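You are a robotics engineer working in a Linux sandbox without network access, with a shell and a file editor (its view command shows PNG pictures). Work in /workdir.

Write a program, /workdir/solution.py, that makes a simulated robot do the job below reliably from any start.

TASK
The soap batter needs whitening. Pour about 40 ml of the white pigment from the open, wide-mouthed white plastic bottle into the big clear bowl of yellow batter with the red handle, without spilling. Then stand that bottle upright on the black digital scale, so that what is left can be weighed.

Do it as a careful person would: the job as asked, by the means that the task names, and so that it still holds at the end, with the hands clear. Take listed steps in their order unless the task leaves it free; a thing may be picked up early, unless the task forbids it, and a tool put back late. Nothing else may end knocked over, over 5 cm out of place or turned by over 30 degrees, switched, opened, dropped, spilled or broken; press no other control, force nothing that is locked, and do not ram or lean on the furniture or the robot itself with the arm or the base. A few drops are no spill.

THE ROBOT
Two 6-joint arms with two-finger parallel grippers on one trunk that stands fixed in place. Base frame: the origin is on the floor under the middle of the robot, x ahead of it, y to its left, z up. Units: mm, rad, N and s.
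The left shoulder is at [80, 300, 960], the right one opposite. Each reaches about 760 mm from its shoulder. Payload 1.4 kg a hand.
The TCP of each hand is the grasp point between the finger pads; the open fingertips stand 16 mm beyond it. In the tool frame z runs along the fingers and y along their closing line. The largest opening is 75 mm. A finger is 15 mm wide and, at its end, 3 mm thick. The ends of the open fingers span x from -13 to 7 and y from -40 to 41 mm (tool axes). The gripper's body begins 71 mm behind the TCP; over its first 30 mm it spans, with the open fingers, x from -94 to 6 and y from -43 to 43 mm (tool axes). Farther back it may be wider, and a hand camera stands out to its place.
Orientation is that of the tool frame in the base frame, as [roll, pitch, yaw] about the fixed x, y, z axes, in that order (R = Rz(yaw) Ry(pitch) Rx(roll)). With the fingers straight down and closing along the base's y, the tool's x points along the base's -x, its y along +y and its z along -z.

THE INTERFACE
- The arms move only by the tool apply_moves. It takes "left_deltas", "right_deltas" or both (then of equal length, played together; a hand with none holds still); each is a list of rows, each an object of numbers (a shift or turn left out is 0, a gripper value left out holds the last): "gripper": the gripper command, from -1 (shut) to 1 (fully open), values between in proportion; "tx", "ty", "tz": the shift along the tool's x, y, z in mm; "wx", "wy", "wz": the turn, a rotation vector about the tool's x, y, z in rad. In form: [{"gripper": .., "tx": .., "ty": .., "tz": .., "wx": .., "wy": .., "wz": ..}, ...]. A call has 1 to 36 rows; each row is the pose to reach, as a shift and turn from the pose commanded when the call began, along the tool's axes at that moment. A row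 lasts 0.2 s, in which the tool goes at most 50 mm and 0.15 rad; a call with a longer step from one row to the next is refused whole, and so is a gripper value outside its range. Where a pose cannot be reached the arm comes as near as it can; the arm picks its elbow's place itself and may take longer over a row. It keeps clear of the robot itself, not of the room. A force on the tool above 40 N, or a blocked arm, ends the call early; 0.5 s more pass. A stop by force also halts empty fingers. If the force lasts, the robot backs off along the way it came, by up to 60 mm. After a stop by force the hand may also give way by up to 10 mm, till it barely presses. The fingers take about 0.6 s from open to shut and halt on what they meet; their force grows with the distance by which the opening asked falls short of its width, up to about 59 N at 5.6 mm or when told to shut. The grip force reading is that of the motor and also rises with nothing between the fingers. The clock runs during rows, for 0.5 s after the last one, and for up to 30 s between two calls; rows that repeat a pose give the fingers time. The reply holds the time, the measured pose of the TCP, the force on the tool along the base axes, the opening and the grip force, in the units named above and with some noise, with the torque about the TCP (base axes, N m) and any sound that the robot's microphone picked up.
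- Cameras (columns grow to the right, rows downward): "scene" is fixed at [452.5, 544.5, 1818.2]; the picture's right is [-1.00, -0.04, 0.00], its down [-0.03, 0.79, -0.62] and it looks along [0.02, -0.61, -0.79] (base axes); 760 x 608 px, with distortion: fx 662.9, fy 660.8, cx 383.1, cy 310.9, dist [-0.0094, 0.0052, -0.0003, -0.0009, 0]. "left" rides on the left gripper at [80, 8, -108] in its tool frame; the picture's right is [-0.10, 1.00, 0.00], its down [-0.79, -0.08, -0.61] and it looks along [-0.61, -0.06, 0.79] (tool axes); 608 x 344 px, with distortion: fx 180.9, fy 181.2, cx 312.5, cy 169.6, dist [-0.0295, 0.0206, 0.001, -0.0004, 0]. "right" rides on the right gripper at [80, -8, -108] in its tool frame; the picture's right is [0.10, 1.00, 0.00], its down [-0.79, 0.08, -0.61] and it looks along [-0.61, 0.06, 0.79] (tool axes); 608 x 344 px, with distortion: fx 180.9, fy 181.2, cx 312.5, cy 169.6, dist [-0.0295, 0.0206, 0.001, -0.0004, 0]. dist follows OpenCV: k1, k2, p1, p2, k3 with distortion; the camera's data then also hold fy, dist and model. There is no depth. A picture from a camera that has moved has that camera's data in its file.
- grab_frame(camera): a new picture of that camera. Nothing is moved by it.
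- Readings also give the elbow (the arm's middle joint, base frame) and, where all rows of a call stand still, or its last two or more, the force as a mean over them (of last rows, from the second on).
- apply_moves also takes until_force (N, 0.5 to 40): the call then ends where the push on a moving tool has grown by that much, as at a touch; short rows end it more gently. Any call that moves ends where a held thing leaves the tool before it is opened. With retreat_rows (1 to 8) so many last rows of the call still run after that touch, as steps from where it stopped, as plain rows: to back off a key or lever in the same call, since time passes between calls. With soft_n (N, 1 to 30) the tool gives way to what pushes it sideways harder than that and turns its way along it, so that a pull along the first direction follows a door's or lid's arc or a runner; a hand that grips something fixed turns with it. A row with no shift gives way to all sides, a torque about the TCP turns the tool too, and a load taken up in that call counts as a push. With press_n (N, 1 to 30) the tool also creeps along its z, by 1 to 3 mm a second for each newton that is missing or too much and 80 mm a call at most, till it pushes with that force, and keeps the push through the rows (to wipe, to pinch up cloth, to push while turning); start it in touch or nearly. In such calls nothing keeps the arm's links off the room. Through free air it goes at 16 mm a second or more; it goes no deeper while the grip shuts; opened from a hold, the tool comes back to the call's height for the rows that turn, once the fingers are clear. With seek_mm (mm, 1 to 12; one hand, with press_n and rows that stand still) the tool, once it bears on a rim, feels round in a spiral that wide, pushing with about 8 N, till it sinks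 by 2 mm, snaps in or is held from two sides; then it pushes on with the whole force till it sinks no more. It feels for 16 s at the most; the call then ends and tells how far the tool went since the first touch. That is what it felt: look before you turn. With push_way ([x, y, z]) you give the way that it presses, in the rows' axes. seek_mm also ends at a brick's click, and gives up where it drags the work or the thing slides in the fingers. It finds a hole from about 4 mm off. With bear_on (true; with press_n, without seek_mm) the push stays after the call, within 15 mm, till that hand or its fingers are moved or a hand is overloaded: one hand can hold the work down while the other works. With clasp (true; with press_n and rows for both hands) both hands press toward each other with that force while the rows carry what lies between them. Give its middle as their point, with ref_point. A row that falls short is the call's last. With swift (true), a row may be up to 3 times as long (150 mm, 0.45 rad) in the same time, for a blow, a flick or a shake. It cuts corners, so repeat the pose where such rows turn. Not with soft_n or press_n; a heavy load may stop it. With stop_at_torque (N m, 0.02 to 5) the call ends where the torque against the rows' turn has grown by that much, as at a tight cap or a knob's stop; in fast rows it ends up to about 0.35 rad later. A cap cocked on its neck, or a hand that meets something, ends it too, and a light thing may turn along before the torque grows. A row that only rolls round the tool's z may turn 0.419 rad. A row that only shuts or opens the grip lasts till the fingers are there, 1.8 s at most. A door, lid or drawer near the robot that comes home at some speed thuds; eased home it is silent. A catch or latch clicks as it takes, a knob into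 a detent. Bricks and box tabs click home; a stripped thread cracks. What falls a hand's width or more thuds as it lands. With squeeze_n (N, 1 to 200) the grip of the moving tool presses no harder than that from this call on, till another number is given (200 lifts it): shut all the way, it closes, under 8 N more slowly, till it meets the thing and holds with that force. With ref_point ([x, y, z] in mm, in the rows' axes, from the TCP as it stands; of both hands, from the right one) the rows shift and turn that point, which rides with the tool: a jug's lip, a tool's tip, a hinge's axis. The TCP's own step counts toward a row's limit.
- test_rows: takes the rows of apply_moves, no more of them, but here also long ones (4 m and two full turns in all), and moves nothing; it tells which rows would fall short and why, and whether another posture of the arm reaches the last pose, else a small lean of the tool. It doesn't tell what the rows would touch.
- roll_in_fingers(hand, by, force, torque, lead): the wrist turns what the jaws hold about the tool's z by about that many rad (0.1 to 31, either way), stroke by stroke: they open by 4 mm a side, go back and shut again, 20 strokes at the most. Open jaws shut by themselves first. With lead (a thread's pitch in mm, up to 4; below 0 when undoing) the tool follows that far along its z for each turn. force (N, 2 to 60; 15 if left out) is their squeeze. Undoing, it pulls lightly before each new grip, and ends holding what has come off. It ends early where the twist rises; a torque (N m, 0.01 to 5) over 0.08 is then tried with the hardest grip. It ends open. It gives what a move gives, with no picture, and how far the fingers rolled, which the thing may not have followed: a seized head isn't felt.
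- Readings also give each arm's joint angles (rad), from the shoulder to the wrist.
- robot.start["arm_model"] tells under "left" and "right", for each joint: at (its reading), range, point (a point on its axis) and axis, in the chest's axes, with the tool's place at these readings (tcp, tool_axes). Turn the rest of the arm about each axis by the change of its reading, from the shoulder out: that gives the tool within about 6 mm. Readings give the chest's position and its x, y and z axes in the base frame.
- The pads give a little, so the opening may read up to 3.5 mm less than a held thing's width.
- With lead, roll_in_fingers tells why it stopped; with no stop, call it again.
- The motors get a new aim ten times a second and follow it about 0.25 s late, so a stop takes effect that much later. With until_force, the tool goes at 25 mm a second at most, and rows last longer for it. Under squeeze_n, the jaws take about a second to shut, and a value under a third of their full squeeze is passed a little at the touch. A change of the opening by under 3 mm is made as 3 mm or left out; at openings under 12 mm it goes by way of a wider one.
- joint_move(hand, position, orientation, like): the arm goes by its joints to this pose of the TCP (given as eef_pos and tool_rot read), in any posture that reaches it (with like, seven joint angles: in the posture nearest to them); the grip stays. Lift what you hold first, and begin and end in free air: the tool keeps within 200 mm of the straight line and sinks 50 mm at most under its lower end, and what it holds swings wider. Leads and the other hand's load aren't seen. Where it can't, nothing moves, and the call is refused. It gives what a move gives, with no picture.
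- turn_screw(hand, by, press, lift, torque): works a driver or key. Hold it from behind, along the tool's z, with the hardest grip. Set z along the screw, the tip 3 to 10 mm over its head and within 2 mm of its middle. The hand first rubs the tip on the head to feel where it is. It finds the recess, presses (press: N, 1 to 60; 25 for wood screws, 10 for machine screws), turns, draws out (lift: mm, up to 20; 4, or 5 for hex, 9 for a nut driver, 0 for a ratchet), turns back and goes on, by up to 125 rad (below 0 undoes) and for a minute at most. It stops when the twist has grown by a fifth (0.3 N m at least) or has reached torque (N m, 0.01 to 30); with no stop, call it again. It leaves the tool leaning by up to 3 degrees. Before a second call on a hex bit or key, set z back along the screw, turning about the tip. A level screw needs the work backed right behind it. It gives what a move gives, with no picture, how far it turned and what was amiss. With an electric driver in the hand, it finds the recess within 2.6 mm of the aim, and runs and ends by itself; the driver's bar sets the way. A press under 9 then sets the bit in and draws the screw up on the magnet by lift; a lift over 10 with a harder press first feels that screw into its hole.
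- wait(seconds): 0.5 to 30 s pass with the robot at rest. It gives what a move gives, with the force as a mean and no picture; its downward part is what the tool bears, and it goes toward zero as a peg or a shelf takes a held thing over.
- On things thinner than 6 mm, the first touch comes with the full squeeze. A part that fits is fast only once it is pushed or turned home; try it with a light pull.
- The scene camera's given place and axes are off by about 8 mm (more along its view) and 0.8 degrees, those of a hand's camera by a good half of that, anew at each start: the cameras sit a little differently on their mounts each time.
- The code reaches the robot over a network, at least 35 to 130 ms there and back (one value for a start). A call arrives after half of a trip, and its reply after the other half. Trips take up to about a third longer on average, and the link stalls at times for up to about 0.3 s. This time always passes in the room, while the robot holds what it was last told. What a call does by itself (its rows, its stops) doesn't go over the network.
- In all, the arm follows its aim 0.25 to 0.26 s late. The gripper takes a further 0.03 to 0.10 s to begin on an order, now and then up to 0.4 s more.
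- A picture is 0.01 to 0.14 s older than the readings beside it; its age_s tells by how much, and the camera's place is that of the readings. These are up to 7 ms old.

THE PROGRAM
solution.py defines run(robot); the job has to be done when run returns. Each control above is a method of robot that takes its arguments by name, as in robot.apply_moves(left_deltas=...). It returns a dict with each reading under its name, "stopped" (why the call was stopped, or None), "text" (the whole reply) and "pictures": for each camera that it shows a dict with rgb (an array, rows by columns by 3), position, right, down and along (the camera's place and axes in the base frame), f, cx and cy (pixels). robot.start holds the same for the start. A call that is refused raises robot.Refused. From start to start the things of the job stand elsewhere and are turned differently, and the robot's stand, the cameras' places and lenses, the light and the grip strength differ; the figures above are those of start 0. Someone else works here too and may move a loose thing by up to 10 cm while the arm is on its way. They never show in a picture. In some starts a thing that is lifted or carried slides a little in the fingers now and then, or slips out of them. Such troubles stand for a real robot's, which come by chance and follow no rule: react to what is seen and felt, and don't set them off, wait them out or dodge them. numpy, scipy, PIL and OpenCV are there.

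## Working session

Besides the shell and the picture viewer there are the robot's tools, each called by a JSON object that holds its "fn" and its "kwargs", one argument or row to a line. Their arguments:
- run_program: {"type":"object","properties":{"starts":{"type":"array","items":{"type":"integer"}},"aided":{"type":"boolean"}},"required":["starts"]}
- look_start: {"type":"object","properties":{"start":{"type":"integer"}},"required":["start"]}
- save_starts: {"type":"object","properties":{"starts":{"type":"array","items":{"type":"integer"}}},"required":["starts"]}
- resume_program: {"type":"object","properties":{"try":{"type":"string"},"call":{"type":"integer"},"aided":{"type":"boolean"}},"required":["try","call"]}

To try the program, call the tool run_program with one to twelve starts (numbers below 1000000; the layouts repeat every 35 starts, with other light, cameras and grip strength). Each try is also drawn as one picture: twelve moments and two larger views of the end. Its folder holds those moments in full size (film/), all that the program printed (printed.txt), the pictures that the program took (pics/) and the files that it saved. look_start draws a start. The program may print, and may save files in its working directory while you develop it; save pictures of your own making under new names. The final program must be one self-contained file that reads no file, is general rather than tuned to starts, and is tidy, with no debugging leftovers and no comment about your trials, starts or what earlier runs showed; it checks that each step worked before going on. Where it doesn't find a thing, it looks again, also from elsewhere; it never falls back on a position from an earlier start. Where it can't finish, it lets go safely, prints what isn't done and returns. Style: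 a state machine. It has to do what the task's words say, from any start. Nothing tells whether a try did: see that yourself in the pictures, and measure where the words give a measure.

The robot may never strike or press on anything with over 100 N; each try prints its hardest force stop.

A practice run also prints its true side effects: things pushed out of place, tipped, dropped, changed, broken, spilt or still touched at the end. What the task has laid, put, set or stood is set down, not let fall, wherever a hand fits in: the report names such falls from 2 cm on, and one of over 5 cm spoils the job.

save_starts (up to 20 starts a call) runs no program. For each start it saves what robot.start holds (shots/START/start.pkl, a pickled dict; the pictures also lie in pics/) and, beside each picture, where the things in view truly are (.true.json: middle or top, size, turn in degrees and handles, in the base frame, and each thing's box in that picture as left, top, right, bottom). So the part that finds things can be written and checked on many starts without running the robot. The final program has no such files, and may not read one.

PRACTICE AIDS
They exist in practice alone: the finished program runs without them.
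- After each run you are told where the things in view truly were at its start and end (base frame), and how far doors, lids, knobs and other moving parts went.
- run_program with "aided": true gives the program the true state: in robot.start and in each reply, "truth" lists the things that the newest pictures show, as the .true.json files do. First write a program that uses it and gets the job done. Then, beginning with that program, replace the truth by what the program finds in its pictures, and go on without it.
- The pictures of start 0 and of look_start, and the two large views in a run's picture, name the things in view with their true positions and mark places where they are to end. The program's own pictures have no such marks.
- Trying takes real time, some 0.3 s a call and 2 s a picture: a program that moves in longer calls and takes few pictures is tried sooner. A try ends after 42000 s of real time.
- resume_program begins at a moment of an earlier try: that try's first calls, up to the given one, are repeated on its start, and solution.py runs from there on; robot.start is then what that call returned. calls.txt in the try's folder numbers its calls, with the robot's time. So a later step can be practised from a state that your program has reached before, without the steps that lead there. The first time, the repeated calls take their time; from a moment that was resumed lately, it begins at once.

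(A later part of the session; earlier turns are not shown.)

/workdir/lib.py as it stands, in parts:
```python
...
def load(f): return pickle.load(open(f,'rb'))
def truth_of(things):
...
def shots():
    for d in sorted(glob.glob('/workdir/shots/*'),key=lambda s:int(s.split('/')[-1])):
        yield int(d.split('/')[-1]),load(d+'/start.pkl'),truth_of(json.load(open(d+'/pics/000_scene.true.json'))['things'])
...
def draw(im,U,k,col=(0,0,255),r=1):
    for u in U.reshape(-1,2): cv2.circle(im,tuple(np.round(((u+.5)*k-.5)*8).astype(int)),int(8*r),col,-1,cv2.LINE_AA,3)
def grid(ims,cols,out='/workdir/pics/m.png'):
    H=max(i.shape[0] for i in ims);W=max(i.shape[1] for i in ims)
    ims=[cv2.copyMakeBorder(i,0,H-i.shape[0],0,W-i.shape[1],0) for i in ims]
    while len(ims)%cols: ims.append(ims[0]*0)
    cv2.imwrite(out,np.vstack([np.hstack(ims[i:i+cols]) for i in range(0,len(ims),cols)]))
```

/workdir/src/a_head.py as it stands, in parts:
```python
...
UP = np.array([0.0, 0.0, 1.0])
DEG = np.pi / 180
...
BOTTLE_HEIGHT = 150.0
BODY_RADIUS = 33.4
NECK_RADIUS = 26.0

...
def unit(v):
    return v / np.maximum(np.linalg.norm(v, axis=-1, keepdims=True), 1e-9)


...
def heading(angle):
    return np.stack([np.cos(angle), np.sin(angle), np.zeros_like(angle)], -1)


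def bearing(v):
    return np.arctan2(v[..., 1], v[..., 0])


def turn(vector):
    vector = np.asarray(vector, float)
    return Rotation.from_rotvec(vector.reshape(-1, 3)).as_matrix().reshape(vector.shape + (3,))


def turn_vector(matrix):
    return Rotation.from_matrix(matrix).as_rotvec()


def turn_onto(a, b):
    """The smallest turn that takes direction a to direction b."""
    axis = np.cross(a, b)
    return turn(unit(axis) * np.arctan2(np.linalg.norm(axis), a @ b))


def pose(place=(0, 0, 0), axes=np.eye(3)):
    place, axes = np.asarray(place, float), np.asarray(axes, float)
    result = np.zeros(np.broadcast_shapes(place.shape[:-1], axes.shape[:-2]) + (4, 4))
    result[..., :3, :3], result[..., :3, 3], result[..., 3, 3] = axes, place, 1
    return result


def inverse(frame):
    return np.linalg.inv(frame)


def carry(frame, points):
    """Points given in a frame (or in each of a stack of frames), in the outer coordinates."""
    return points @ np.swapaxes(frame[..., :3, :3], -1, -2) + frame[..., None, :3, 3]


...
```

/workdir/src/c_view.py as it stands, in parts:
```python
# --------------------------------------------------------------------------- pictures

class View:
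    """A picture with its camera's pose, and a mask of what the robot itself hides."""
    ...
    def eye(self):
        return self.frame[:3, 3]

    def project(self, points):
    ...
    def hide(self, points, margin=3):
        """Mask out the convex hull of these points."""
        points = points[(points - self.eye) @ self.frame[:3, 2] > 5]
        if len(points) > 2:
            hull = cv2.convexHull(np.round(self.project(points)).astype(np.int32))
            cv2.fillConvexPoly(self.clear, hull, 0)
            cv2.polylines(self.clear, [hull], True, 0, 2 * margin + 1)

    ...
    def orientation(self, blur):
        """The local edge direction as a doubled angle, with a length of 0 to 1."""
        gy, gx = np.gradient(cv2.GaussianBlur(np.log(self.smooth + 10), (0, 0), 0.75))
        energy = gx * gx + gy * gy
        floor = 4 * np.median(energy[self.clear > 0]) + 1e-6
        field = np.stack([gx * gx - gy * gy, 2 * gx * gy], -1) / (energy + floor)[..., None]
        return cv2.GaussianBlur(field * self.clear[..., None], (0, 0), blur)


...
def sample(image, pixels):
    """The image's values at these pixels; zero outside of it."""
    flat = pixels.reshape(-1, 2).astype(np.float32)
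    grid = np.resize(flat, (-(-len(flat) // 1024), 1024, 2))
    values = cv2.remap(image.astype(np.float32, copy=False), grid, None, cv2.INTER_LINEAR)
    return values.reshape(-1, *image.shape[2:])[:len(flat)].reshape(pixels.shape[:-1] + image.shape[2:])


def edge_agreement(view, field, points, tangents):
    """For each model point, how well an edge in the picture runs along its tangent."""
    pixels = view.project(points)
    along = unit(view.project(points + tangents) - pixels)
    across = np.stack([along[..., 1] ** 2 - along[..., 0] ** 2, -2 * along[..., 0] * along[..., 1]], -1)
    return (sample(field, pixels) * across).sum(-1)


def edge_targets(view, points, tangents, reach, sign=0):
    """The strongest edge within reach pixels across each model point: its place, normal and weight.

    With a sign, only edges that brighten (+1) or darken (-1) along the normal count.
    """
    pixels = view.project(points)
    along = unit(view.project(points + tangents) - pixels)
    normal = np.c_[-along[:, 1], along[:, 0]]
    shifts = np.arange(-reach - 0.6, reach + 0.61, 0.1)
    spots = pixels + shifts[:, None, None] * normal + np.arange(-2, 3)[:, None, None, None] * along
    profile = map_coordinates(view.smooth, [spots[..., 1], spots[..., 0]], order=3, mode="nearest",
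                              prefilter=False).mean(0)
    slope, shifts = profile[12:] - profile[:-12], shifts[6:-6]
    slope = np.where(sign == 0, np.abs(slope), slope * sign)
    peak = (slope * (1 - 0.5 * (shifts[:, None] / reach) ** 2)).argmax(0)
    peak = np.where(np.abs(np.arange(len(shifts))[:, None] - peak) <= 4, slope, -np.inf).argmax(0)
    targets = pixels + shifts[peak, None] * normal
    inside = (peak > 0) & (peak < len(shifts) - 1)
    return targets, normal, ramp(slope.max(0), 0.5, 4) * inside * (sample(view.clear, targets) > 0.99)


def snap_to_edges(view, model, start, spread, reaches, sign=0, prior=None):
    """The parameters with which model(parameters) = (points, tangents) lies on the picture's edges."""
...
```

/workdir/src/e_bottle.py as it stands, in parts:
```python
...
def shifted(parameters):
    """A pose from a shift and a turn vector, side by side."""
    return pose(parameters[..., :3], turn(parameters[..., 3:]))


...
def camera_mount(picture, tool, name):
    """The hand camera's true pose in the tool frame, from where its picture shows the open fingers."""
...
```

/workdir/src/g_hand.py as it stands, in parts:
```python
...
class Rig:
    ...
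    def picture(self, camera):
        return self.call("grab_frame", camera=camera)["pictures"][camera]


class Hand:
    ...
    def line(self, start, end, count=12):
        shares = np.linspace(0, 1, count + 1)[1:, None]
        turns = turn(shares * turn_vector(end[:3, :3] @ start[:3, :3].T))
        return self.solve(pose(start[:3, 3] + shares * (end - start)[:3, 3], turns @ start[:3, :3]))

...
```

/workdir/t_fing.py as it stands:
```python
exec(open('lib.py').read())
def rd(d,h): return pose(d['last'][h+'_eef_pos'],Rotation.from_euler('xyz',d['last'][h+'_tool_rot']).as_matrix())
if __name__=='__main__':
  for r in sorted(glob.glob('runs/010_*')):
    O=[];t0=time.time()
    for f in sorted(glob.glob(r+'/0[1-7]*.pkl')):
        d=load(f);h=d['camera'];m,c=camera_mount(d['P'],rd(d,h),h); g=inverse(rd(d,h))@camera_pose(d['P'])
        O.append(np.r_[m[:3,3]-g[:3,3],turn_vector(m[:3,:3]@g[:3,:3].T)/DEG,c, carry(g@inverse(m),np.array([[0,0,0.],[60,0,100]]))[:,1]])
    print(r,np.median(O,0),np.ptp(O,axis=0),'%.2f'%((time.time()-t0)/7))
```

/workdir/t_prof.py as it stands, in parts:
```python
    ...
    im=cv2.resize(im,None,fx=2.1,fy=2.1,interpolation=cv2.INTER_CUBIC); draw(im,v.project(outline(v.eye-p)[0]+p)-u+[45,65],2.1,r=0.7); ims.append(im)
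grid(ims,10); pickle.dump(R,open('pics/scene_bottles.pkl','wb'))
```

```bash
cd /workdir; cat >> src/e_bottle.py <<'E'
# The bottle's upright edges (radius, from, to, points) and its round ones (radius, height, half arc, points).
BOTTLE_SIDES = ((BODY_RADIUS, 10, 108, 14), (NECK_RADIUS, 137, 147, 3))
BOTTLE_HOOPS = ((31.5, 2.0, 70, 12), (32.0, 117.0, 70, 12), (NECK_RADIUS, 150.0, 70, 10))


def bottle_edges(frame, eye):
    """Points and tangents of the edges that a bottle in this pose (or each of these) shows."""
    seen_from = carry(inverse(frame), eye[None])
    facing, distance = bearing(seen_from), np.linalg.norm(seen_from[..., :2], axis=-1)
    points, tangents = [], []
    for (radius, low, high, count), sign in itertools.product(BOTTLE_SIDES, (1, -1)):
        grazed = heading(facing + sign * np.arccos(np.minimum(radius / distance, 1)))
        points.append(radius * grazed + np.linspace(low, high, count)[:, None] * UP)
        tangents.append(np.broadcast_to(UP, points[-1].shape))
    for radius, height, arc, count in BOTTLE_HOOPS:
        around = facing + np.linspace(-arc, arc, count) * DEG
        points.append(radius * heading(around) + height * UP)
        tangents.append(heading(around + np.pi / 2))
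    return carry(frame, np.concatenate(points, -2)), np.concatenate(tangents, -2) @ frame[..., :3, :3].swapaxes(-1, -2)


def fit_bottle(view, guess, spread, tries=4000):
    """The bottle's pose near a guess, and how well the picture bears it out (0 to 1).

    The spread is how far the guess may be off: away from the camera, sideways, upward, in
    lean to the side and in lean away.
    """
    facing = bearing(carry(inverse(guess), view.eye[None]))[0]
    middle = pose(75 * UP, turn((facing + np.pi) * UP))

    def placed(p):
        return guess @ middle @ shifted(np.concatenate([p, 0 * p[..., :1]], -1)) @ inverse(middle)

    def agreement(p, blur):
        return edge_agreement(view, view.orientation(blur), *bottle_edges(placed(p), view.eye)).mean(-1)

    rng, spread = np.random.default_rng(0), np.array(spread, float)
    pixel = np.linalg.norm((guess @ middle)[:3, 3] - view.eye) / view.focal[0]
    step = np.minimum(pixel * np.array([3.5, 1, 1, 0.017, 0.035]), spread / 3)
    cloud = rng.normal(size=(tries, 5)) * spread
    for blur in (3.0, 2.2, 1.6, 1.2, 0.8, 0.5):
        best = cloud[np.argsort(0.008 * ((cloud / spread) ** 2).sum(1) - agreement(cloud, blur))[:int(60 * blur)]]
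        cloud = np.vstack([best, np.repeat(best, 8, 0) + rng.normal(size=(8 * len(best), 5)) * step * 0.7 * blur])
    found = snap_to_edges(view, lambda p: bottle_edges(placed(p), view.eye), best[0], spread, (3, 2, 2))
    return placed(found), float(agreement(found, 0.5))


def hide_hand(view, tool, name, fingers=True):
    """Mask out a hand's body and its open fingers in its own camera's picture."""
    side = 1 if name == "left" else -1
    boxes = [((-90, 7), (-43, 43), (-100, -71)), ((-20, 7), (-2 * side, 45 * side), (-75, -63))]
    parts = [np.array(list(itertools.product(*box)), float) for box in boxes]
    for s in (1, -1) if fingers else ():
        parts.append([1, s, 1] * np.array([[6, 37.5, 16], [-7, 37.5, 16], [6, 41, 16], [6, 37.5, -56], [6, 63, -56],
                                           [-32, 37.5, -20], [-95, 37.5, -56], [6, 58, -42]]))
    for part in parts:
        view.hide(carry(tool, part), margin=2)


E
cat > t_bot.py <<'E'
__name__='x'; exec(open('t_fing.py').read()); __name__='__main__'
def overlay(d,v,F,k=2.5,w=75,hh=115,extra=None):
    u=v.project(carry(F,np.array([[0,0,75.]])))[0].astype(int)
    im=cv2.copyMakeBorder(d['P']['rgb'][:,:,::-1],300,300,300,300,0)[u[1]+300-hh:u[1]+300+hh,u[0]+300-w:u[0]+300+w]
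    lo,hi=np.percentile(im[im>0],[25,99]); im=np.clip((im-lo*.7)*255./(hi-lo*.7),0,255).astype(np.uint8)
    im=cv2.resize(im,None,fx=k,fy=k,interpolation=cv2.INTER_CUBIC); U=v.project(bottle_edges(F,v.eye)[0])
    draw(im,U[sample(v.clear,U)>.5]-u+[w,hh],k,r=0.9)
    if extra is not None: draw(im,v.project(extra)-u+[w,hh],k,(255,0,0),r=0.9)
    return im[::-1,::-1].copy()
def run_fit(pat):
  ims=[];R=[]
  for r in sorted(glob.glob(pat)):
    fs=sorted(glob.glob(r+'/0[1-4]*.pkl')); d=load(fs[1]);h=d['camera']; m,c=camera_mount(d['P'],rd(d,h),h)
    for f in fs:
        d=load(f); T=rd(d,h); v=View(d['P'],T@m); hide_hand(v,T,h); B=truth_of(d['truth'].values())['bottle'][0]; t0=time.time()
        F,s=fit_bottle(v,pose(B),[20,15,15,.05,.05])
        E=turn_onto(F[:3,2],UP); mid=T[:3,3]+E@(F[:3,3]+75*F[:3,2]-T[:3,3])-B-75*UP
        Y=turn(bearing(T[:3,2])*UP)
        print(f[5:],'%.2f'%s,'pos',(F[:3,3]+75*F[:3,2]-B-75*UP)@Y,'skew',turn_vector(E)@Y/DEG,'pos|skew',mid@Y,'%.1fs'%(time.time()-t0))
        ims.append(overlay(d,v,F,1.6)); R.append((f,m,F))
  grid(ims,8); pickle.dump(R,open('pics/fits.pkl','wb'))
if len(sys.argv)>1: run_fit(sys.argv[1])
E
python3 t_bot.py 'runs/010_*'
```

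```text
010_start1/01_far.pkl 0.62 pos [-0.38 -4.25  3.67] skew [ 1.17 -1.04  0.  ] pos|skew [ 0.84 -2.88  6.02] 0.3s
010_start1/02_d110.pkl 0.65 pos [-1.32 -5.78 -1.37] skew [ 0.53 -1.21  0.  ] pos|skew [-0.09 -5.24  0.64] 0.3s
010_start1/03_d75.pkl 0.72 pos [ 0.88 -3.97  0.63] skew [ 0.8  -3.43  0.  ] pos|skew [ 3.21 -3.43  4.93] 0.3s
010_start1/04_d45.pkl 0.72 pos [-0.   -2.42 -1.92] skew [0.15 1.35 0.  ] pos|skew [-0.74 -2.33 -2.93] 0.3s
010_start10/01_far.pkl 0.69 pos [-13.96  10.8    8.28] skew [-2.23 -0.16  0.  ] pos|skew [-13.79   8.47   8.31] 0.3s
010_start10/02_d110.pkl 0.75 pos [-9.73  5.52 11.68] skew [-2.18 -1.99  0.  ] pos|skew [-8.3   3.95 14.91] 0.3s
010_start10/03_d75.pkl 0.73 pos [-7.87  4.95 11.65] skew [-1.91 -2.72  0.  ] pos|skew [-5.99  3.63 14.48] 0.3s
010_start10/04_d45.pkl 0.69 pos [-8.07  3.61 12.82] skew [-1.73  0.36  0.  ] pos|skew [-8.23  2.81 12.43] 0.3s
010_start15/01_far.pkl 0.59 pos [-3.77  1.09  0.17] skew [-0.65 -0.03  0.  ] pos|skew [-3.73  0.32  0.2 ] 0.3s
010_start15/02_d110.pkl 0.61 pos [3.38 1.14 2.19] skew [-0.78 -5.52  0.  ] pos|skew [ 8.97  0.35 12.43] 0.3s
010_start15/03_d75.pkl 0.72 pos [-2.81  1.47  1.01] skew [ 0.08 -4.91  0.  ] pos|skew [0.77 1.53 7.05] 0.3s
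010_start15/04_d45.pkl 0.67 pos [-2.44  0.84  3.07] skew [-0.57  1.03  0.  ] pos|skew [-3.02  0.52  2.31] 0.3s
010_start2/01_far.pkl 0.63 pos [-1.43 -8.87 -9.35] skew [-4.55 -5.61  0.  ] pos|skew [  5.8  -14.74   5.14] 0.3s
010_start2/02_d110.pkl 0.56 pos [ -2.78  -4.17 -10.85] skew [-4.41 -1.41  0.  ] pos|skew [-1.04 -9.61 -7.82] 0.3s
010_start2/03_d75.pkl 0.57 pos [ 0.66 -5.29 -8.92] skew [-4.7  -1.24  0.  ] pos|skew [ 1.76 -9.47 -6.71] 0.3s
010_start2/04_d45.pkl 0.51 pos [ 0.13 -4.4  -8.69] skew [-4.6  -0.45  0.  ] pos|skew [ 0.45 -7.74 -7.87] 0.3s
010_start3/01_far.pkl 0.57 pos [-7.91  7.39  8.97] skew [0.19 0.23 0.  ] pos|skew [-8.1   7.55  8.46] 0.3s
010_start3/02_d110.pkl 0.60 pos [-2.83  1.42 11.38] skew [ 0.95 -3.05  0.  ] pos|skew [-1.2   1.93 16.87] 0.3s
010_start3/03_d75.pkl 0.55 pos [-2.73  0.82  9.69] skew [ 1.58 -2.79  0.  ] pos|skew [-0.96  1.82 13.27] 0.3s
010_start3/04_d45.pkl 0.58 pos [-3.06 -0.28  9.39] skew [ 1.63 -2.13  0.  ] pos|skew [-1.98  0.55 11.01] 0.3s
010_start4/01_far.pkl 0.70 pos [8.01 1.97 9.49] skew [-0.81 -4.91  0.  ] pos|skew [12.94  1.15 21.71] 0.3s
010_start4/02_d110.pkl 0.67 pos [-1.09  1.64 10.09] skew [-0.72  0.22  0.  ] pos|skew [-1.29  0.98  9.7 ] 0.2s
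010_start4/03_d75.pkl 0.67 pos [ 2.37  1.66 11.25] skew [-1.09 -3.48  0.  ] pos|skew [ 4.14  1.1  15.62] 0.2s
010_start4/04_d45.pkl 0.72 pos [0.47 3.84 9.31] skew [-1.18  2.25  0.  ] pos|skew [-0.37  3.41  7.52] 0.2s
010_start6/01_far.pkl 0.57 pos [ -8.59 -11.03  20.03] skew [0.02 1.94 0.  ] pos|skew [-10.1  -11.01  15.51] 0.2s
010_start6/02_d110.pkl 0.65 pos [-10.06  -4.46  20.85] skew [-0.53 -0.99  0.  ] pos|skew [-9.42 -4.8  22.49] 0.3s
010_start6/03_d75.pkl 0.62 pos [-8.   -3.74 18.64] skew [-0.91  3.28  0.  ] pos|skew [-9.47 -4.14 14.93] 0.3s
010_start6/04_d45.pkl 0.59 pos [-8.6  -2.54 19.33] skew [-0.95  0.04  0.  ] pos|skew [-8.61 -2.79 19.35] 0.3s
010_start9/01_far.pkl 0.63 pos [-1.12  2.19  8.32] skew [ 2.55 -0.9   0.  ] pos|skew [-0.3   4.52 10.77] 0.3s
010_start9/02_d110.pkl 0.67 pos [3.01 1.08 6.97] skew [ 2.4  -3.81  0.  ] pos|skew [ 6.23  3.11 14.31] 0.3s
010_start9/03_d75.pkl 0.68 pos [0.31 0.8  4.23] skew [2.38 2.69 0.  ] pos|skew [-1.61  2.5   0.89] 0.3s
010_start9/04_d45.pkl 0.49 pos [-0.25  0.73  6.39] skew [ 3.19 -0.95  0.  ] pos|skew [0.29 2.54 7.23] 0.3s
```

View /workdir/pics/m.png

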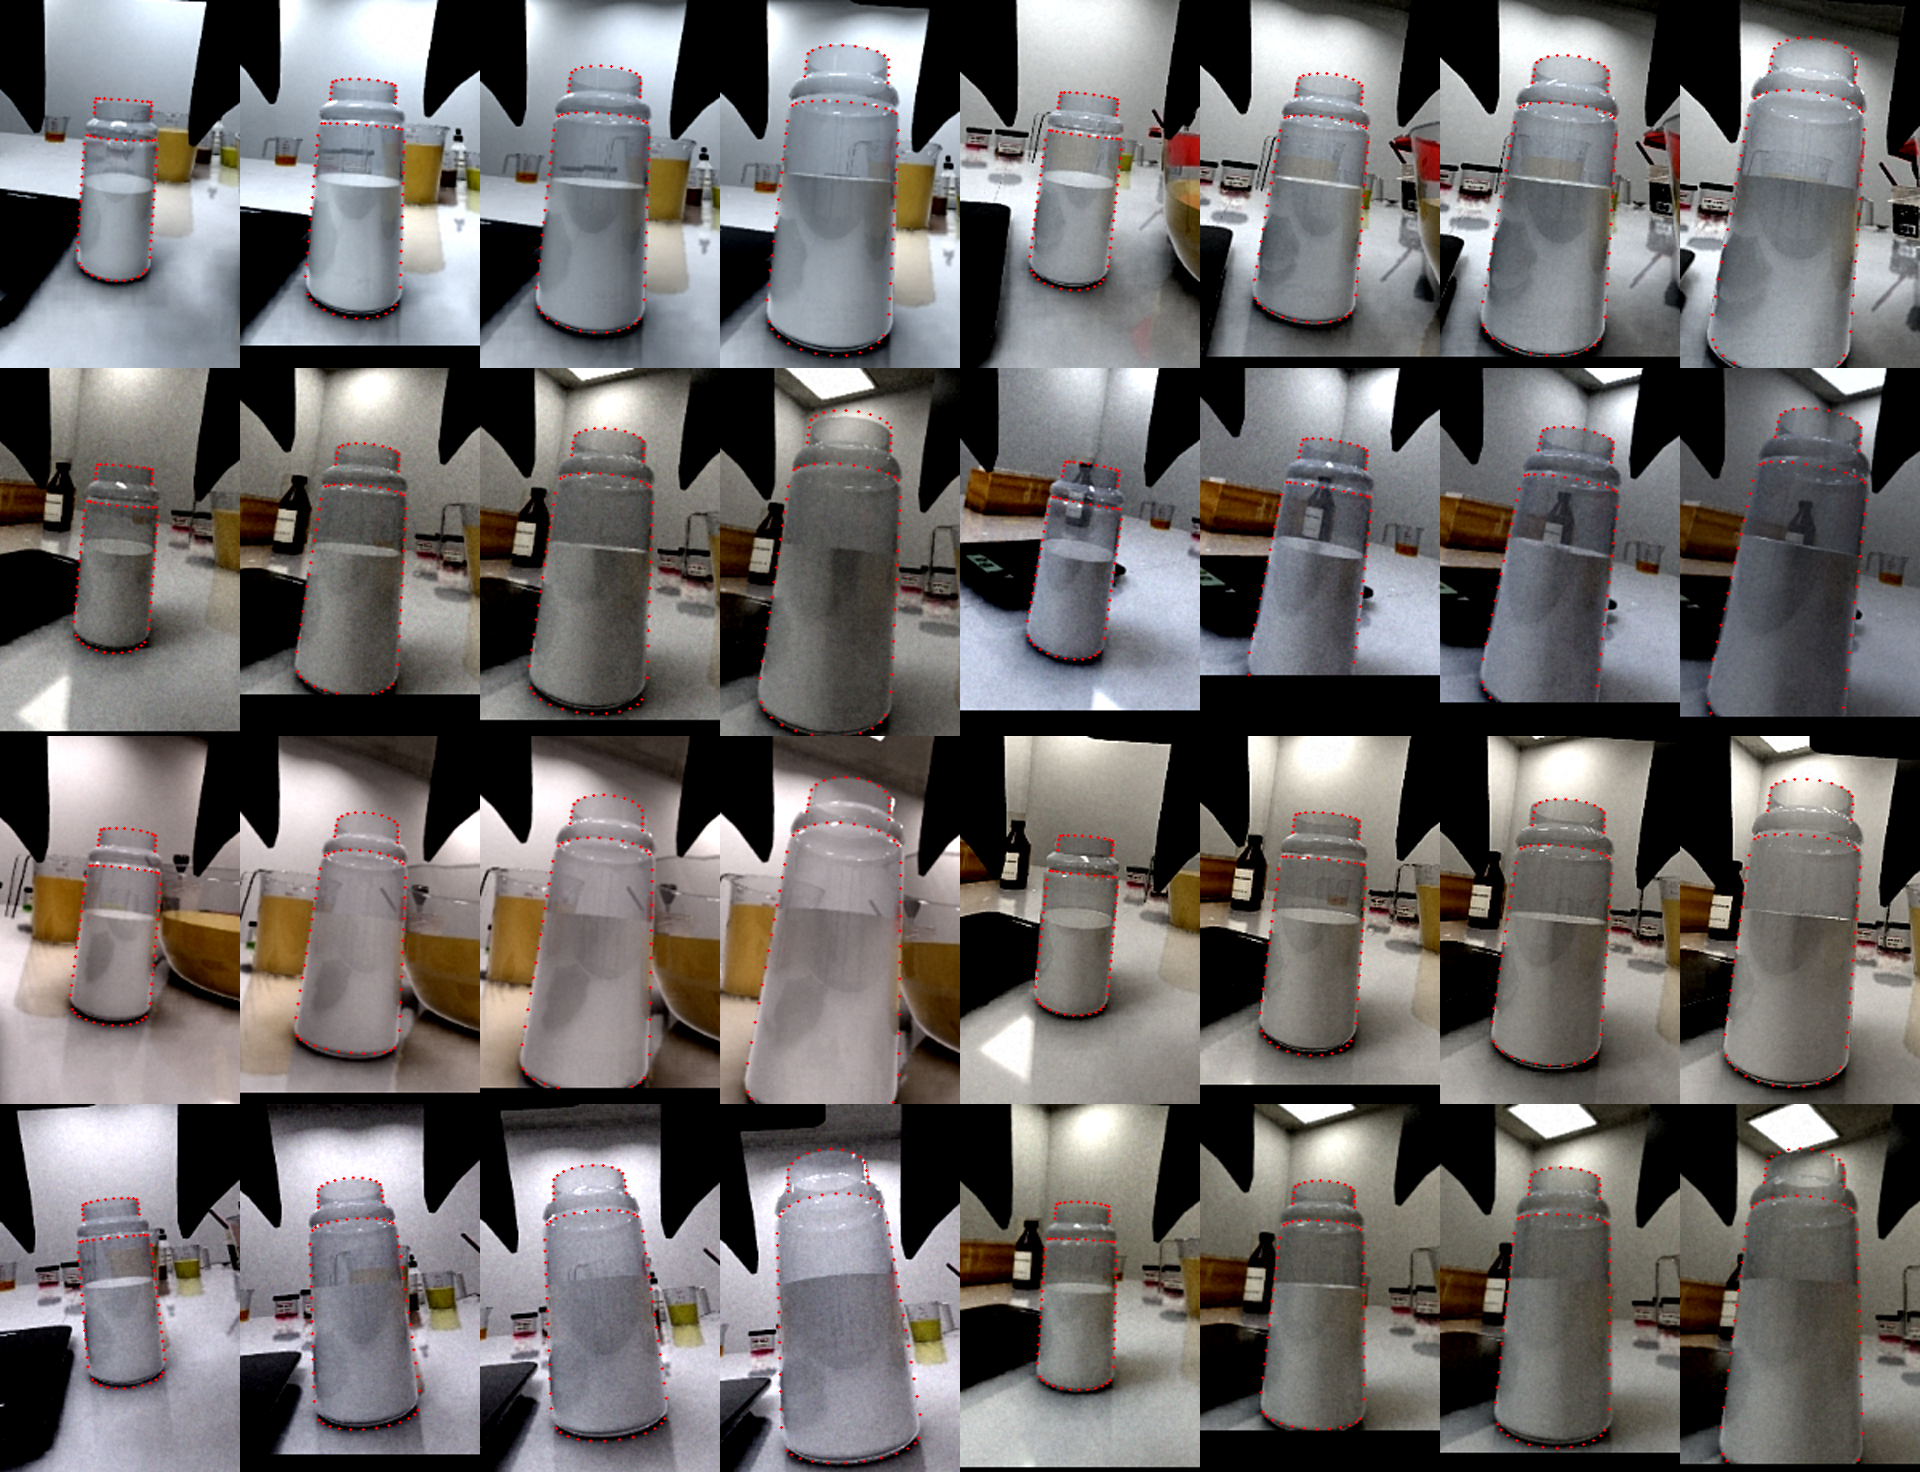

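```bash
cd /workdir; cat > t_rect.py <<'E'
exec(open('t_bot.py').read().replace("if len(sys.argv)>1","if 0"))
R=load('pics/fits.pkl'); ims=[]
def rect(d,v,F,k=6):
    e=carry(inverse(F),v.eye[None])[0]; a=bearing(e); D=np.hypot(*e[:2])
    y,z=np.meshgrid(np.arange(-42,42,1/k),np.arange(158,-8,-1/k))
    # silhouettes
    X=np.abs(y)[...,None]*heading(a+np.sign(y)*np.arccos(np.abs(y)/D))+z[...,None]*UP
    return cv2.remap(v.smooth,v.project(carry(F,X)).astype(np.float32),None,cv2.INTER_CUBIC),e
for tag in ('far','d110','d75','d45'):
    A=[];G=[]
    for f,m,F in R:
        if tag not in f: continue
        d=load(f);T=rd(d,d['camera']);v=View(d['P'],T@m); im,e=rect(d,v,F); im=im/np.median(im[300:800,150:350]); A.append(im)
    A=np.array(A); M=np.median(A,0); print(tag,e)
    im=cv2.cvtColor(np.clip((M-.7)*255/.6,0,255).astype(np.uint8),cv2.COLOR_GRAY2BGR)
    for z in range(0,151,10): cv2.line(im,(0,(158-z)*6),(25,(158-z)*6),(0,0,255)); cv2.line(im,(480,(158-z)*6),(504,(158-z)*6),(0,0,255))
    for y in (-35,-30,-25,25,30,35): cv2.line(im,((42+y)*6,0),((42+y)*6,25),(0,0,255))
    ims.append(im)
grid(ims,4)
E
python3 t_rect.py
```

```text
far [-227.64 -159.41  104.78]
d110 [-194.45 -135.15   63.68]
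d75 [-167.29 -118.12   77.96]
d45 [-140.2   -99.92   57.28]
```

View /workdir/pics/m.png

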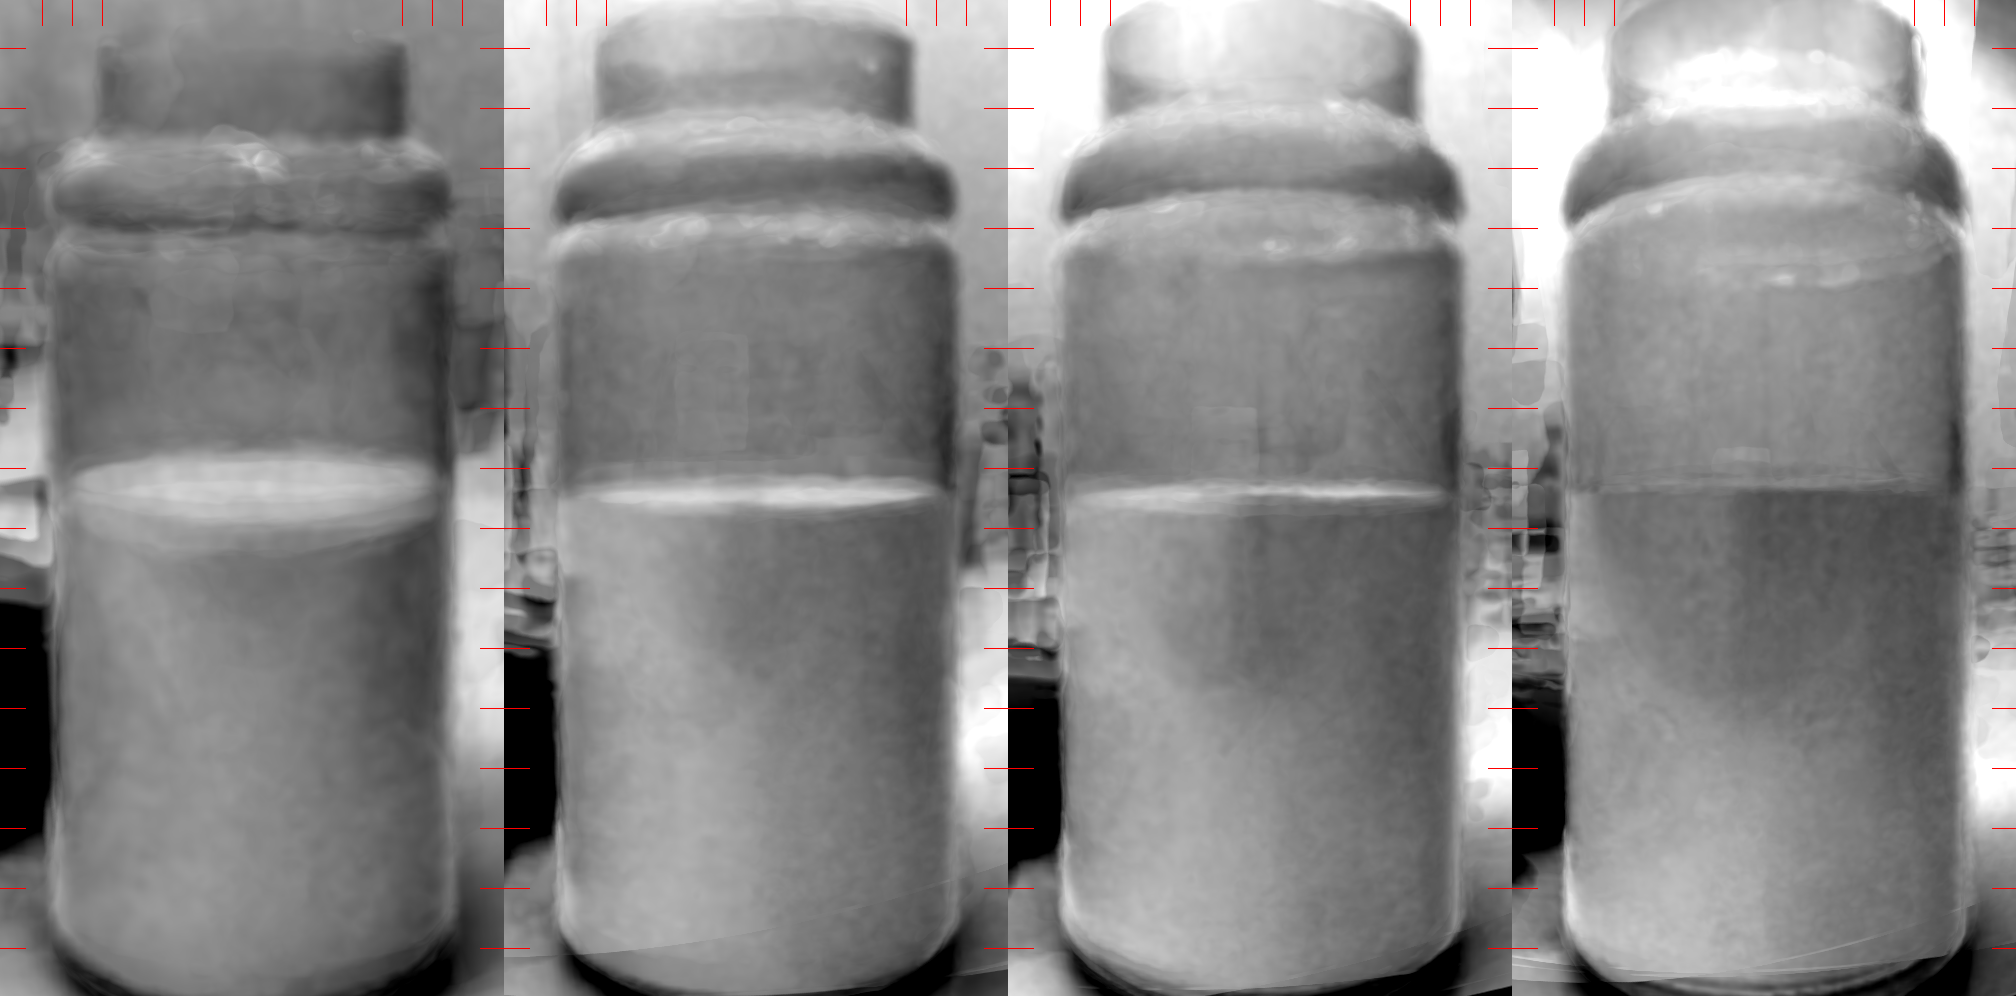

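```bash
cd /workdir; python3 - <<'E'
s=open('/workdir/src/c_view.py').read()
s=s.replace('''        """The local edge direction as a doubled angle, with a length of 0 to 1."""
        gy, gx = np.gradient(cv2.GaussianBlur(np.log(self.smooth + 10), (0, 0), 0.75))
        energy = gx * gx + gy * gy
        floor = 4 * np.median(energy[self.clear > 0]) + 1e-6
        field = np.stack([gx * gx - gy * gy, 2 * gx * gy], -1) / (energy + floor)[..., None]
        return cv2.GaussianBlur(field * self.clear[..., None], (0, 0), blur)
''','''        """The way in which the picture brightens, plain and as a doubled angle, at lengths up to 1."""
        gy, gx = np.gradient(cv2.GaussianBlur(np.log(self.smooth + 10), (0, 0), 0.75))
        energy = gx * gx + gy * gy
        length = np.sqrt(energy + 4 * np.median(energy[self.clear > 0]) + 1e-6)
        x, y = gx / length * self.clear, gy / length * self.clear
        return cv2.GaussianBlur(np.stack([x, y, x * x - y * y, 2 * x * y], -1), (0, 0), blur)
''')
a=s.index('def edge_agreement'); b=s.index('def edge_targets')
s=s[:a]+'''def edge_agreement(view, field, points, tangents, sign=0):
    """For each model point, how well an edge in the picture runs along its tangent.

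    With a sign, the edge should also brighten (+1) or darken (-1) to the tangent's right.
    """
    pixels = view.project(points)
    y, x = np.moveaxis(unit(view.project(points + tangents) - pixels) * [1, -1], -1, 0)
    values, share = sample(field, pixels), np.abs(sign) / 2
    return (share * sign * (values[..., 0] * x + values[..., 1] * y)
            + (1 - share) * (values[..., 2] * (x * x - y * y) + values[..., 3] * 2 * x * y))


'''+s[b:]
s=s.replace('''    With a sign, only edges that brighten (+1) or darken (-1) along the normal count.
    """''','''    The sign is that of edge_agreement.
    """''')
open('/workdir/src/c_view.py','w').write(s)
s=open('/workdir/src/e_bottle.py').read()
a=s.index("# The bottle's upright edges"); b=s.index('def fit_bottle')
s=s[:a]+'''# The bottle's outline (radius, height, slope) and its round edges (radius, height, half arc, sign).
BOTTLE_OUTLINE = np.array([(BODY_RADIUS, height, 0) for height in np.linspace(10, 112, 16)]
                          + [(34.3, 124, 0), (33.5, 128, 0.4), (31.5, 131.5, 0.7)]
                          + [(NECK_RADIUS, height, 0) for height in (139, 143, 147)])
BOTTLE_HOOPS = np.array([(32.0, 2.0, 65, -1), (32.5, 119.0, 65, 1), (NECK_RADIUS, 150.0, 70, 0)])
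HOOP_SPREAD = np.linspace(-1, 1, 12)
BOTTLE_SIGNS = np.r_[np.zeros(2 * len(BOTTLE_OUTLINE)), np.repeat(BOTTLE_HOOPS[:, 3], len(HOOP_SPREAD))]


def bottle_edges(frame, eye):
    """Points and tangents of the edges that a bottle in this pose (or each of these) shows."""
    eye = carry(inverse(frame), eye[None])
    radius, height, slope = np.tile(BOTTLE_OUTLINE, (2, 1)).T
    grazing = (radius - (eye[..., 2] - height) * np.tan(slope)) / np.hypot(eye[..., 0], eye[..., 1])
    out = heading(bearing(eye) + np.repeat([1, -1], len(BOTTLE_OUTLINE)) * np.arccos(np.clip(grazing, -1, 1)))
    outline = radius[:, None] * out + height[:, None] * UP
    along = unit(np.cross(out + np.tan(slope)[:, None] * UP, eye - outline))
    around = bearing(eye) + np.outer(BOTTLE_HOOPS[:, 2], HOOP_SPREAD).ravel() * DEG
    radius, height = np.repeat(BOTTLE_HOOPS[:, :2], len(HOOP_SPREAD), 0).T[..., None]
    points = np.concatenate([outline, radius * heading(around) + height * UP], -2)
    tangents = np.concatenate([along, heading(around + np.pi / 2)], -2)
    return carry(frame, points), tangents @ frame[..., :3, :3].swapaxes(-1, -2)


'''+s[b:]
s=s.replace("        return edge_agreement(view, view.orientation(blur), *bottle_edges(placed(p), view.eye)).mean(-1)","        edges = bottle_edges(placed(p), view.eye)\n        return edge_agreement(view, view.orientation(blur), *edges, BOTTLE_SIGNS).mean(-1)")
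s=s.replace("best[0], spread, (3, 2, 2))","best[0], spread, (3, 2, 2), BOTTLE_SIGNS)")
open('/workdir/src/e_bottle.py','w').write(s)
E
sed -i 's/^BODY_RADIUS = 33.4/BODY_RADIUS = 34.4/; s/^NECK_RADIUS = 26.0/NECK_RADIUS = 26.6/' src/a_head.py
cat > t_bundle.py <<'E'
exec(open('t_bot.py').read().replace("if len(sys.argv)>1","if 0"))
from scipy.sparse import lil_matrix
D=[]
for f,m,F in load('pics/fits.pkl'):
    d=load(f);T=rd(d,d['camera']);v=View(d['P'],T@m); hide_hand(v,T,d['camera'])
    D.append(dict(v=v,F=fit_bottle(v,F,[5,3,3,.02,.05],1000)[0],sp=np.array([20,20,20,.1,.1]),f=f))
SB=dict(load('pics/scene_bottles.pkl'))
for i,s,T in shots():
    v=View(s['pictures']['scene']); F,sc=fit_bottle(v,pose(SB[i]),[10,10,8,.01,.01],1000)
    if sc>.55: D.append(dict(v=v,F=F,sp=np.array([10,10,10,.005,.005]),f=i))
print(len(D))
def setm(m):
    BOTTLE_OUTLINE[16:19,0]=m[0:3]; BOTTLE_OUTLINE[19:,0]=m[3]; BOTTLE_HOOPS[0,:2]=m[4:6]; BOTTLE_HOOPS[1,:2]=m[6:8]; BOTTLE_HOOPS[2,0]=m[3]; BOTTLE_HOOPS[2,1]=m[8]
    BOTTLE_OUTLINE[:16,0]=BODY_RADIUS+m[9]*np.linspace(-1,1,16)
m=np.array([34.3,33.5,31.5,26.6,32,2,32.5,119,150,0.])
def Fo(d,o): return d['F']@pose(75*UP)@shifted(np.r_[o,0])@pose(-75*UP)
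for it in range(4):
    setm(m)
    for d in D: d['t']=edge_targets(d['v'],*bottle_edges(d['F'],d['v'].eye),2,BOTTLE_SIGNS)
    def res(x):
        setm(x[:10]); R=[(x[8]-150)*30]
        for j,d in enumerate(D):
            o=x[10+5*j:15+5*j]; t,n,w=d['t']; R+=[((d['v'].project(bottle_edges(Fo(d,o),d['v'].eye)[0])-t)*n).sum(1)*w/0.25,o/d['sp']]
        return np.hstack(R)
    n=len(BOTTLE_SIGNS)+5; S=lil_matrix((1+n*len(D),10+5*len(D))); S[:,:10]=1
    for j in range(len(D)): S[1+n*j:1+n*j+n,10+5*j:15+5*j]=1
    r=least_squares(res,np.r_[m,np.zeros(5*len(D))],jac_sparsity=S,loss='cauchy',max_nfev=12,x_scale='jac'); m=r.x[:10]
    for j,d in enumerate(D): d['F']=Fo(d,r.x[10+5*j:15+5*j])
    print(m,np.median(np.abs(r.fun))*.25)
E=r.fun[1:].reshape(len(D),n)[:,:-5]*.25; E[E==0]=np.nan
for nm,sl in (('hand',slice(0,32)),('scene',slice(32,None))):
    print(nm,'bias',np.nanmedian(E[sl],0),'\n mad',np.nanmedian(np.abs(E[sl]),0))
for j in range(0,32,4):
    out=[]
    for d in D[j:j+4]:
        x=load(d['f']);T=rd(x,x['camera']);B=truth_of(x['truth'].values())['bottle'][0];Y=turn(bearing(T[:3,2])*UP);F=d['F']
        out.append(np.r_[(F[:3,3]+75*F[:3,2]-B-75*UP)@Y,(turn_vector(turn_onto(F[:3,2],UP))@Y/DEG)[:2]].round(1))
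    print(*out)
E
python3 t_bundle.py
```

```text
68
[ 34.14  33.3   31.08  26.78  32.3    1.97  32.59 119.15 149.98   0.12] 0.1674514414711481
[ 34.15  33.32  31.02  26.82  32.53   1.99  32.67 119.2  150.01   0.12] 0.1782285619685987
[ 34.17  33.31  30.84  26.84  32.75   1.97  32.72 119.22 150.02   0.12] 0.1810202707410636
[ 34.18  33.33  30.83  26.84  32.9    1.96  32.73 119.23 150.03   0.11] 0.18001181534231914
hand bias [-0.24 -0.57 -0.28 -0.16 -0.32 -0.2  -0.08  0.03  0.23 -0.02 -0.09 -0.27  0.02 -0.19 -0.13 -0.17 -0.09 -0.12 -0.44  0.03 -0.01  0.02 -0.07  0.06  0.08 -0.03 -0.02 -0.14 -0.12  0.01  0.01  0.02  0.12 -0.19  0.01 -0.09
 -0.25 -0.18 -0.12 -0.26 -0.09  0.01 -0.08 -0.08  0.17  0.12  0.19 -0.01 -0.09 -0.3  -0.25 -0.3  -0.11  0.01  0.03 -0.02 -0.01 -0.01 -0.01 -0.11 -0.02 -0.02 -0.01 -0.09  0.01  0.04  0.19  0.29 -0.15  0.    0.01  0.09
  0.11  0.02  0.1   0.09 -0.    0.01  0.   -0.09] 
 mad [0.51 0.57 0.52 0.3  0.4  0.42 0.34 0.33 0.3  0.26 0.32 0.53 0.46 0.35 0.32 0.27 0.11 0.13 0.63 0.11 0.09 0.11 0.17 0.19 0.15 0.13 0.12 0.2  0.28 0.26 0.26 0.27 0.4  0.48 0.58 0.43 0.38 0.34 0.21 0.49 0.68 0.23 0.22
 0.18 0.34 0.57 0.23 0.13 0.46 0.5  0.53 0.41 0.34 0.3  0.3  0.29 0.2  0.19 0.09 0.11 0.11 0.12 0.2  0.19 0.1  0.15 0.21 0.37 0.18 0.1  0.12 0.11 0.17 0.1  0.11 0.1  0.09 0.09 0.08 0.11]
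scene bias [-0.09 -0.02 -0.02 -0.01 -0.   -0.08 -0.1  -0.1  -0.5  -0.3  -0.19 -0.1  -0.19 -0.09  0.    0.06  0.28  0.18  0.06 -0.5   0.    0.24 -0.1  -0.1  -0.1  -0.05 -0.   -0.09  0.    0.01  0.01  0.1   0.03  0.01 -0.03 -0.09
 -0.08  0.02  0.15  0.09 -0.03 -0.1   0.13  0.49 -0.28 -0.1   0.    0.07  0.1   0.1   0.1   0.08 -0.02 -0.1  -0.18 -0.36 -0.15 -0.09  0.07  0.06 -0.02 -0.02 -0.1  -0.01 -0.   -0.01 -0.06  0.02  0.32  0.23  0.08 -0.02
 -0.11 -0.12 -0.2  -0.1   0.    0.08  0.08  0.19] 
 mad [0.11 0.1  0.11 0.11 0.11 0.17 0.18 0.22 0.5  0.34 0.21 0.21 0.25 0.19 0.19 0.11 0.39 0.24 0.54 0.92 1.   0.43 0.19 0.11 0.1  0.1  0.19 0.12 0.1  0.15 0.21 0.21 0.2  0.11 0.15 0.11 0.1  0.12 0.42 0.14 0.66 0.53 0.63
 0.6  0.28 0.11 0.1  0.09 0.14 0.1  0.1  0.1  0.1  0.1  0.18 0.36 0.43 0.31 0.19 0.12 0.1  0.11 0.12 0.11 0.11 0.2  0.38 0.59 0.58 0.29 0.18 0.13 0.19 0.23 0.29 0.2  0.31 0.35 0.21 0.47]
[ 7.5 -4.2  0.1  1.4 -1.9] [ 4.3 -6.3 -0.6  0.9 -1.6] [ 3.7 -4.1 -0.3  0.9 -1.3] [ 4.7 -2.3  0.2  0.4 -0.4]
[-6.6 11.2  9.  -2.2 -0.5] [-6.4  5.9 10.7 -1.9  0. ] [-4.4  5.4 11.4 -2.1  0.8] [-4.6  4.1 11.8 -1.5  1. ]
[ 5.3  1.4  0.6 -0.8 -1.2] [ 4.4  1.8  1.8 -0.6 -1.1] [ 2.3  1.9  1.2 -0.6 -0.6] [ 4.2  1.2  2.6 -0.9 -0.3]
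[  1.8  -8.4 -10.9  -3.7  -3.4] [ 4.4 -4.2 -9.8 -4.5 -2.3] [ 4.5 -5.4 -8.2 -4.6 -2.1] [ 5.3 -4.6 -6.6 -4.7 -1.4]
[-1.1  8.  10.8  0.2  0.6] [-1.5  1.1 10.1  0.3  0.8] [1.2 0.6 9.5 1.  1.1] [-1.1 -0.7  8.2  0.6  1.2]
[ 7.5  2.8  9.8 -0.7 -0.9] [ 3.6  2.  10.8 -0.6  0.1] [ 2.9  2.2 10.3 -0.7  0.5] [ 2.2  3.5  9.9 -0.7  1. ]
[ -0.2 -11.7  21.6  -0.1   1.3] [-4.1 -4.5 21.4 -0.5  2.2] [-2.3 -4.  21.5 -1.   3.3] [-2.7 -2.9 20.4 -0.8  3.7]
[ 7.   2.7  5.7  2.6 -1.3] [ 5.9  1.6  6.9  2.7 -0.2] [3.2 0.8 5.8 2.7 0.4] [3.5 0.7 5.7 2.9 0.3]
```

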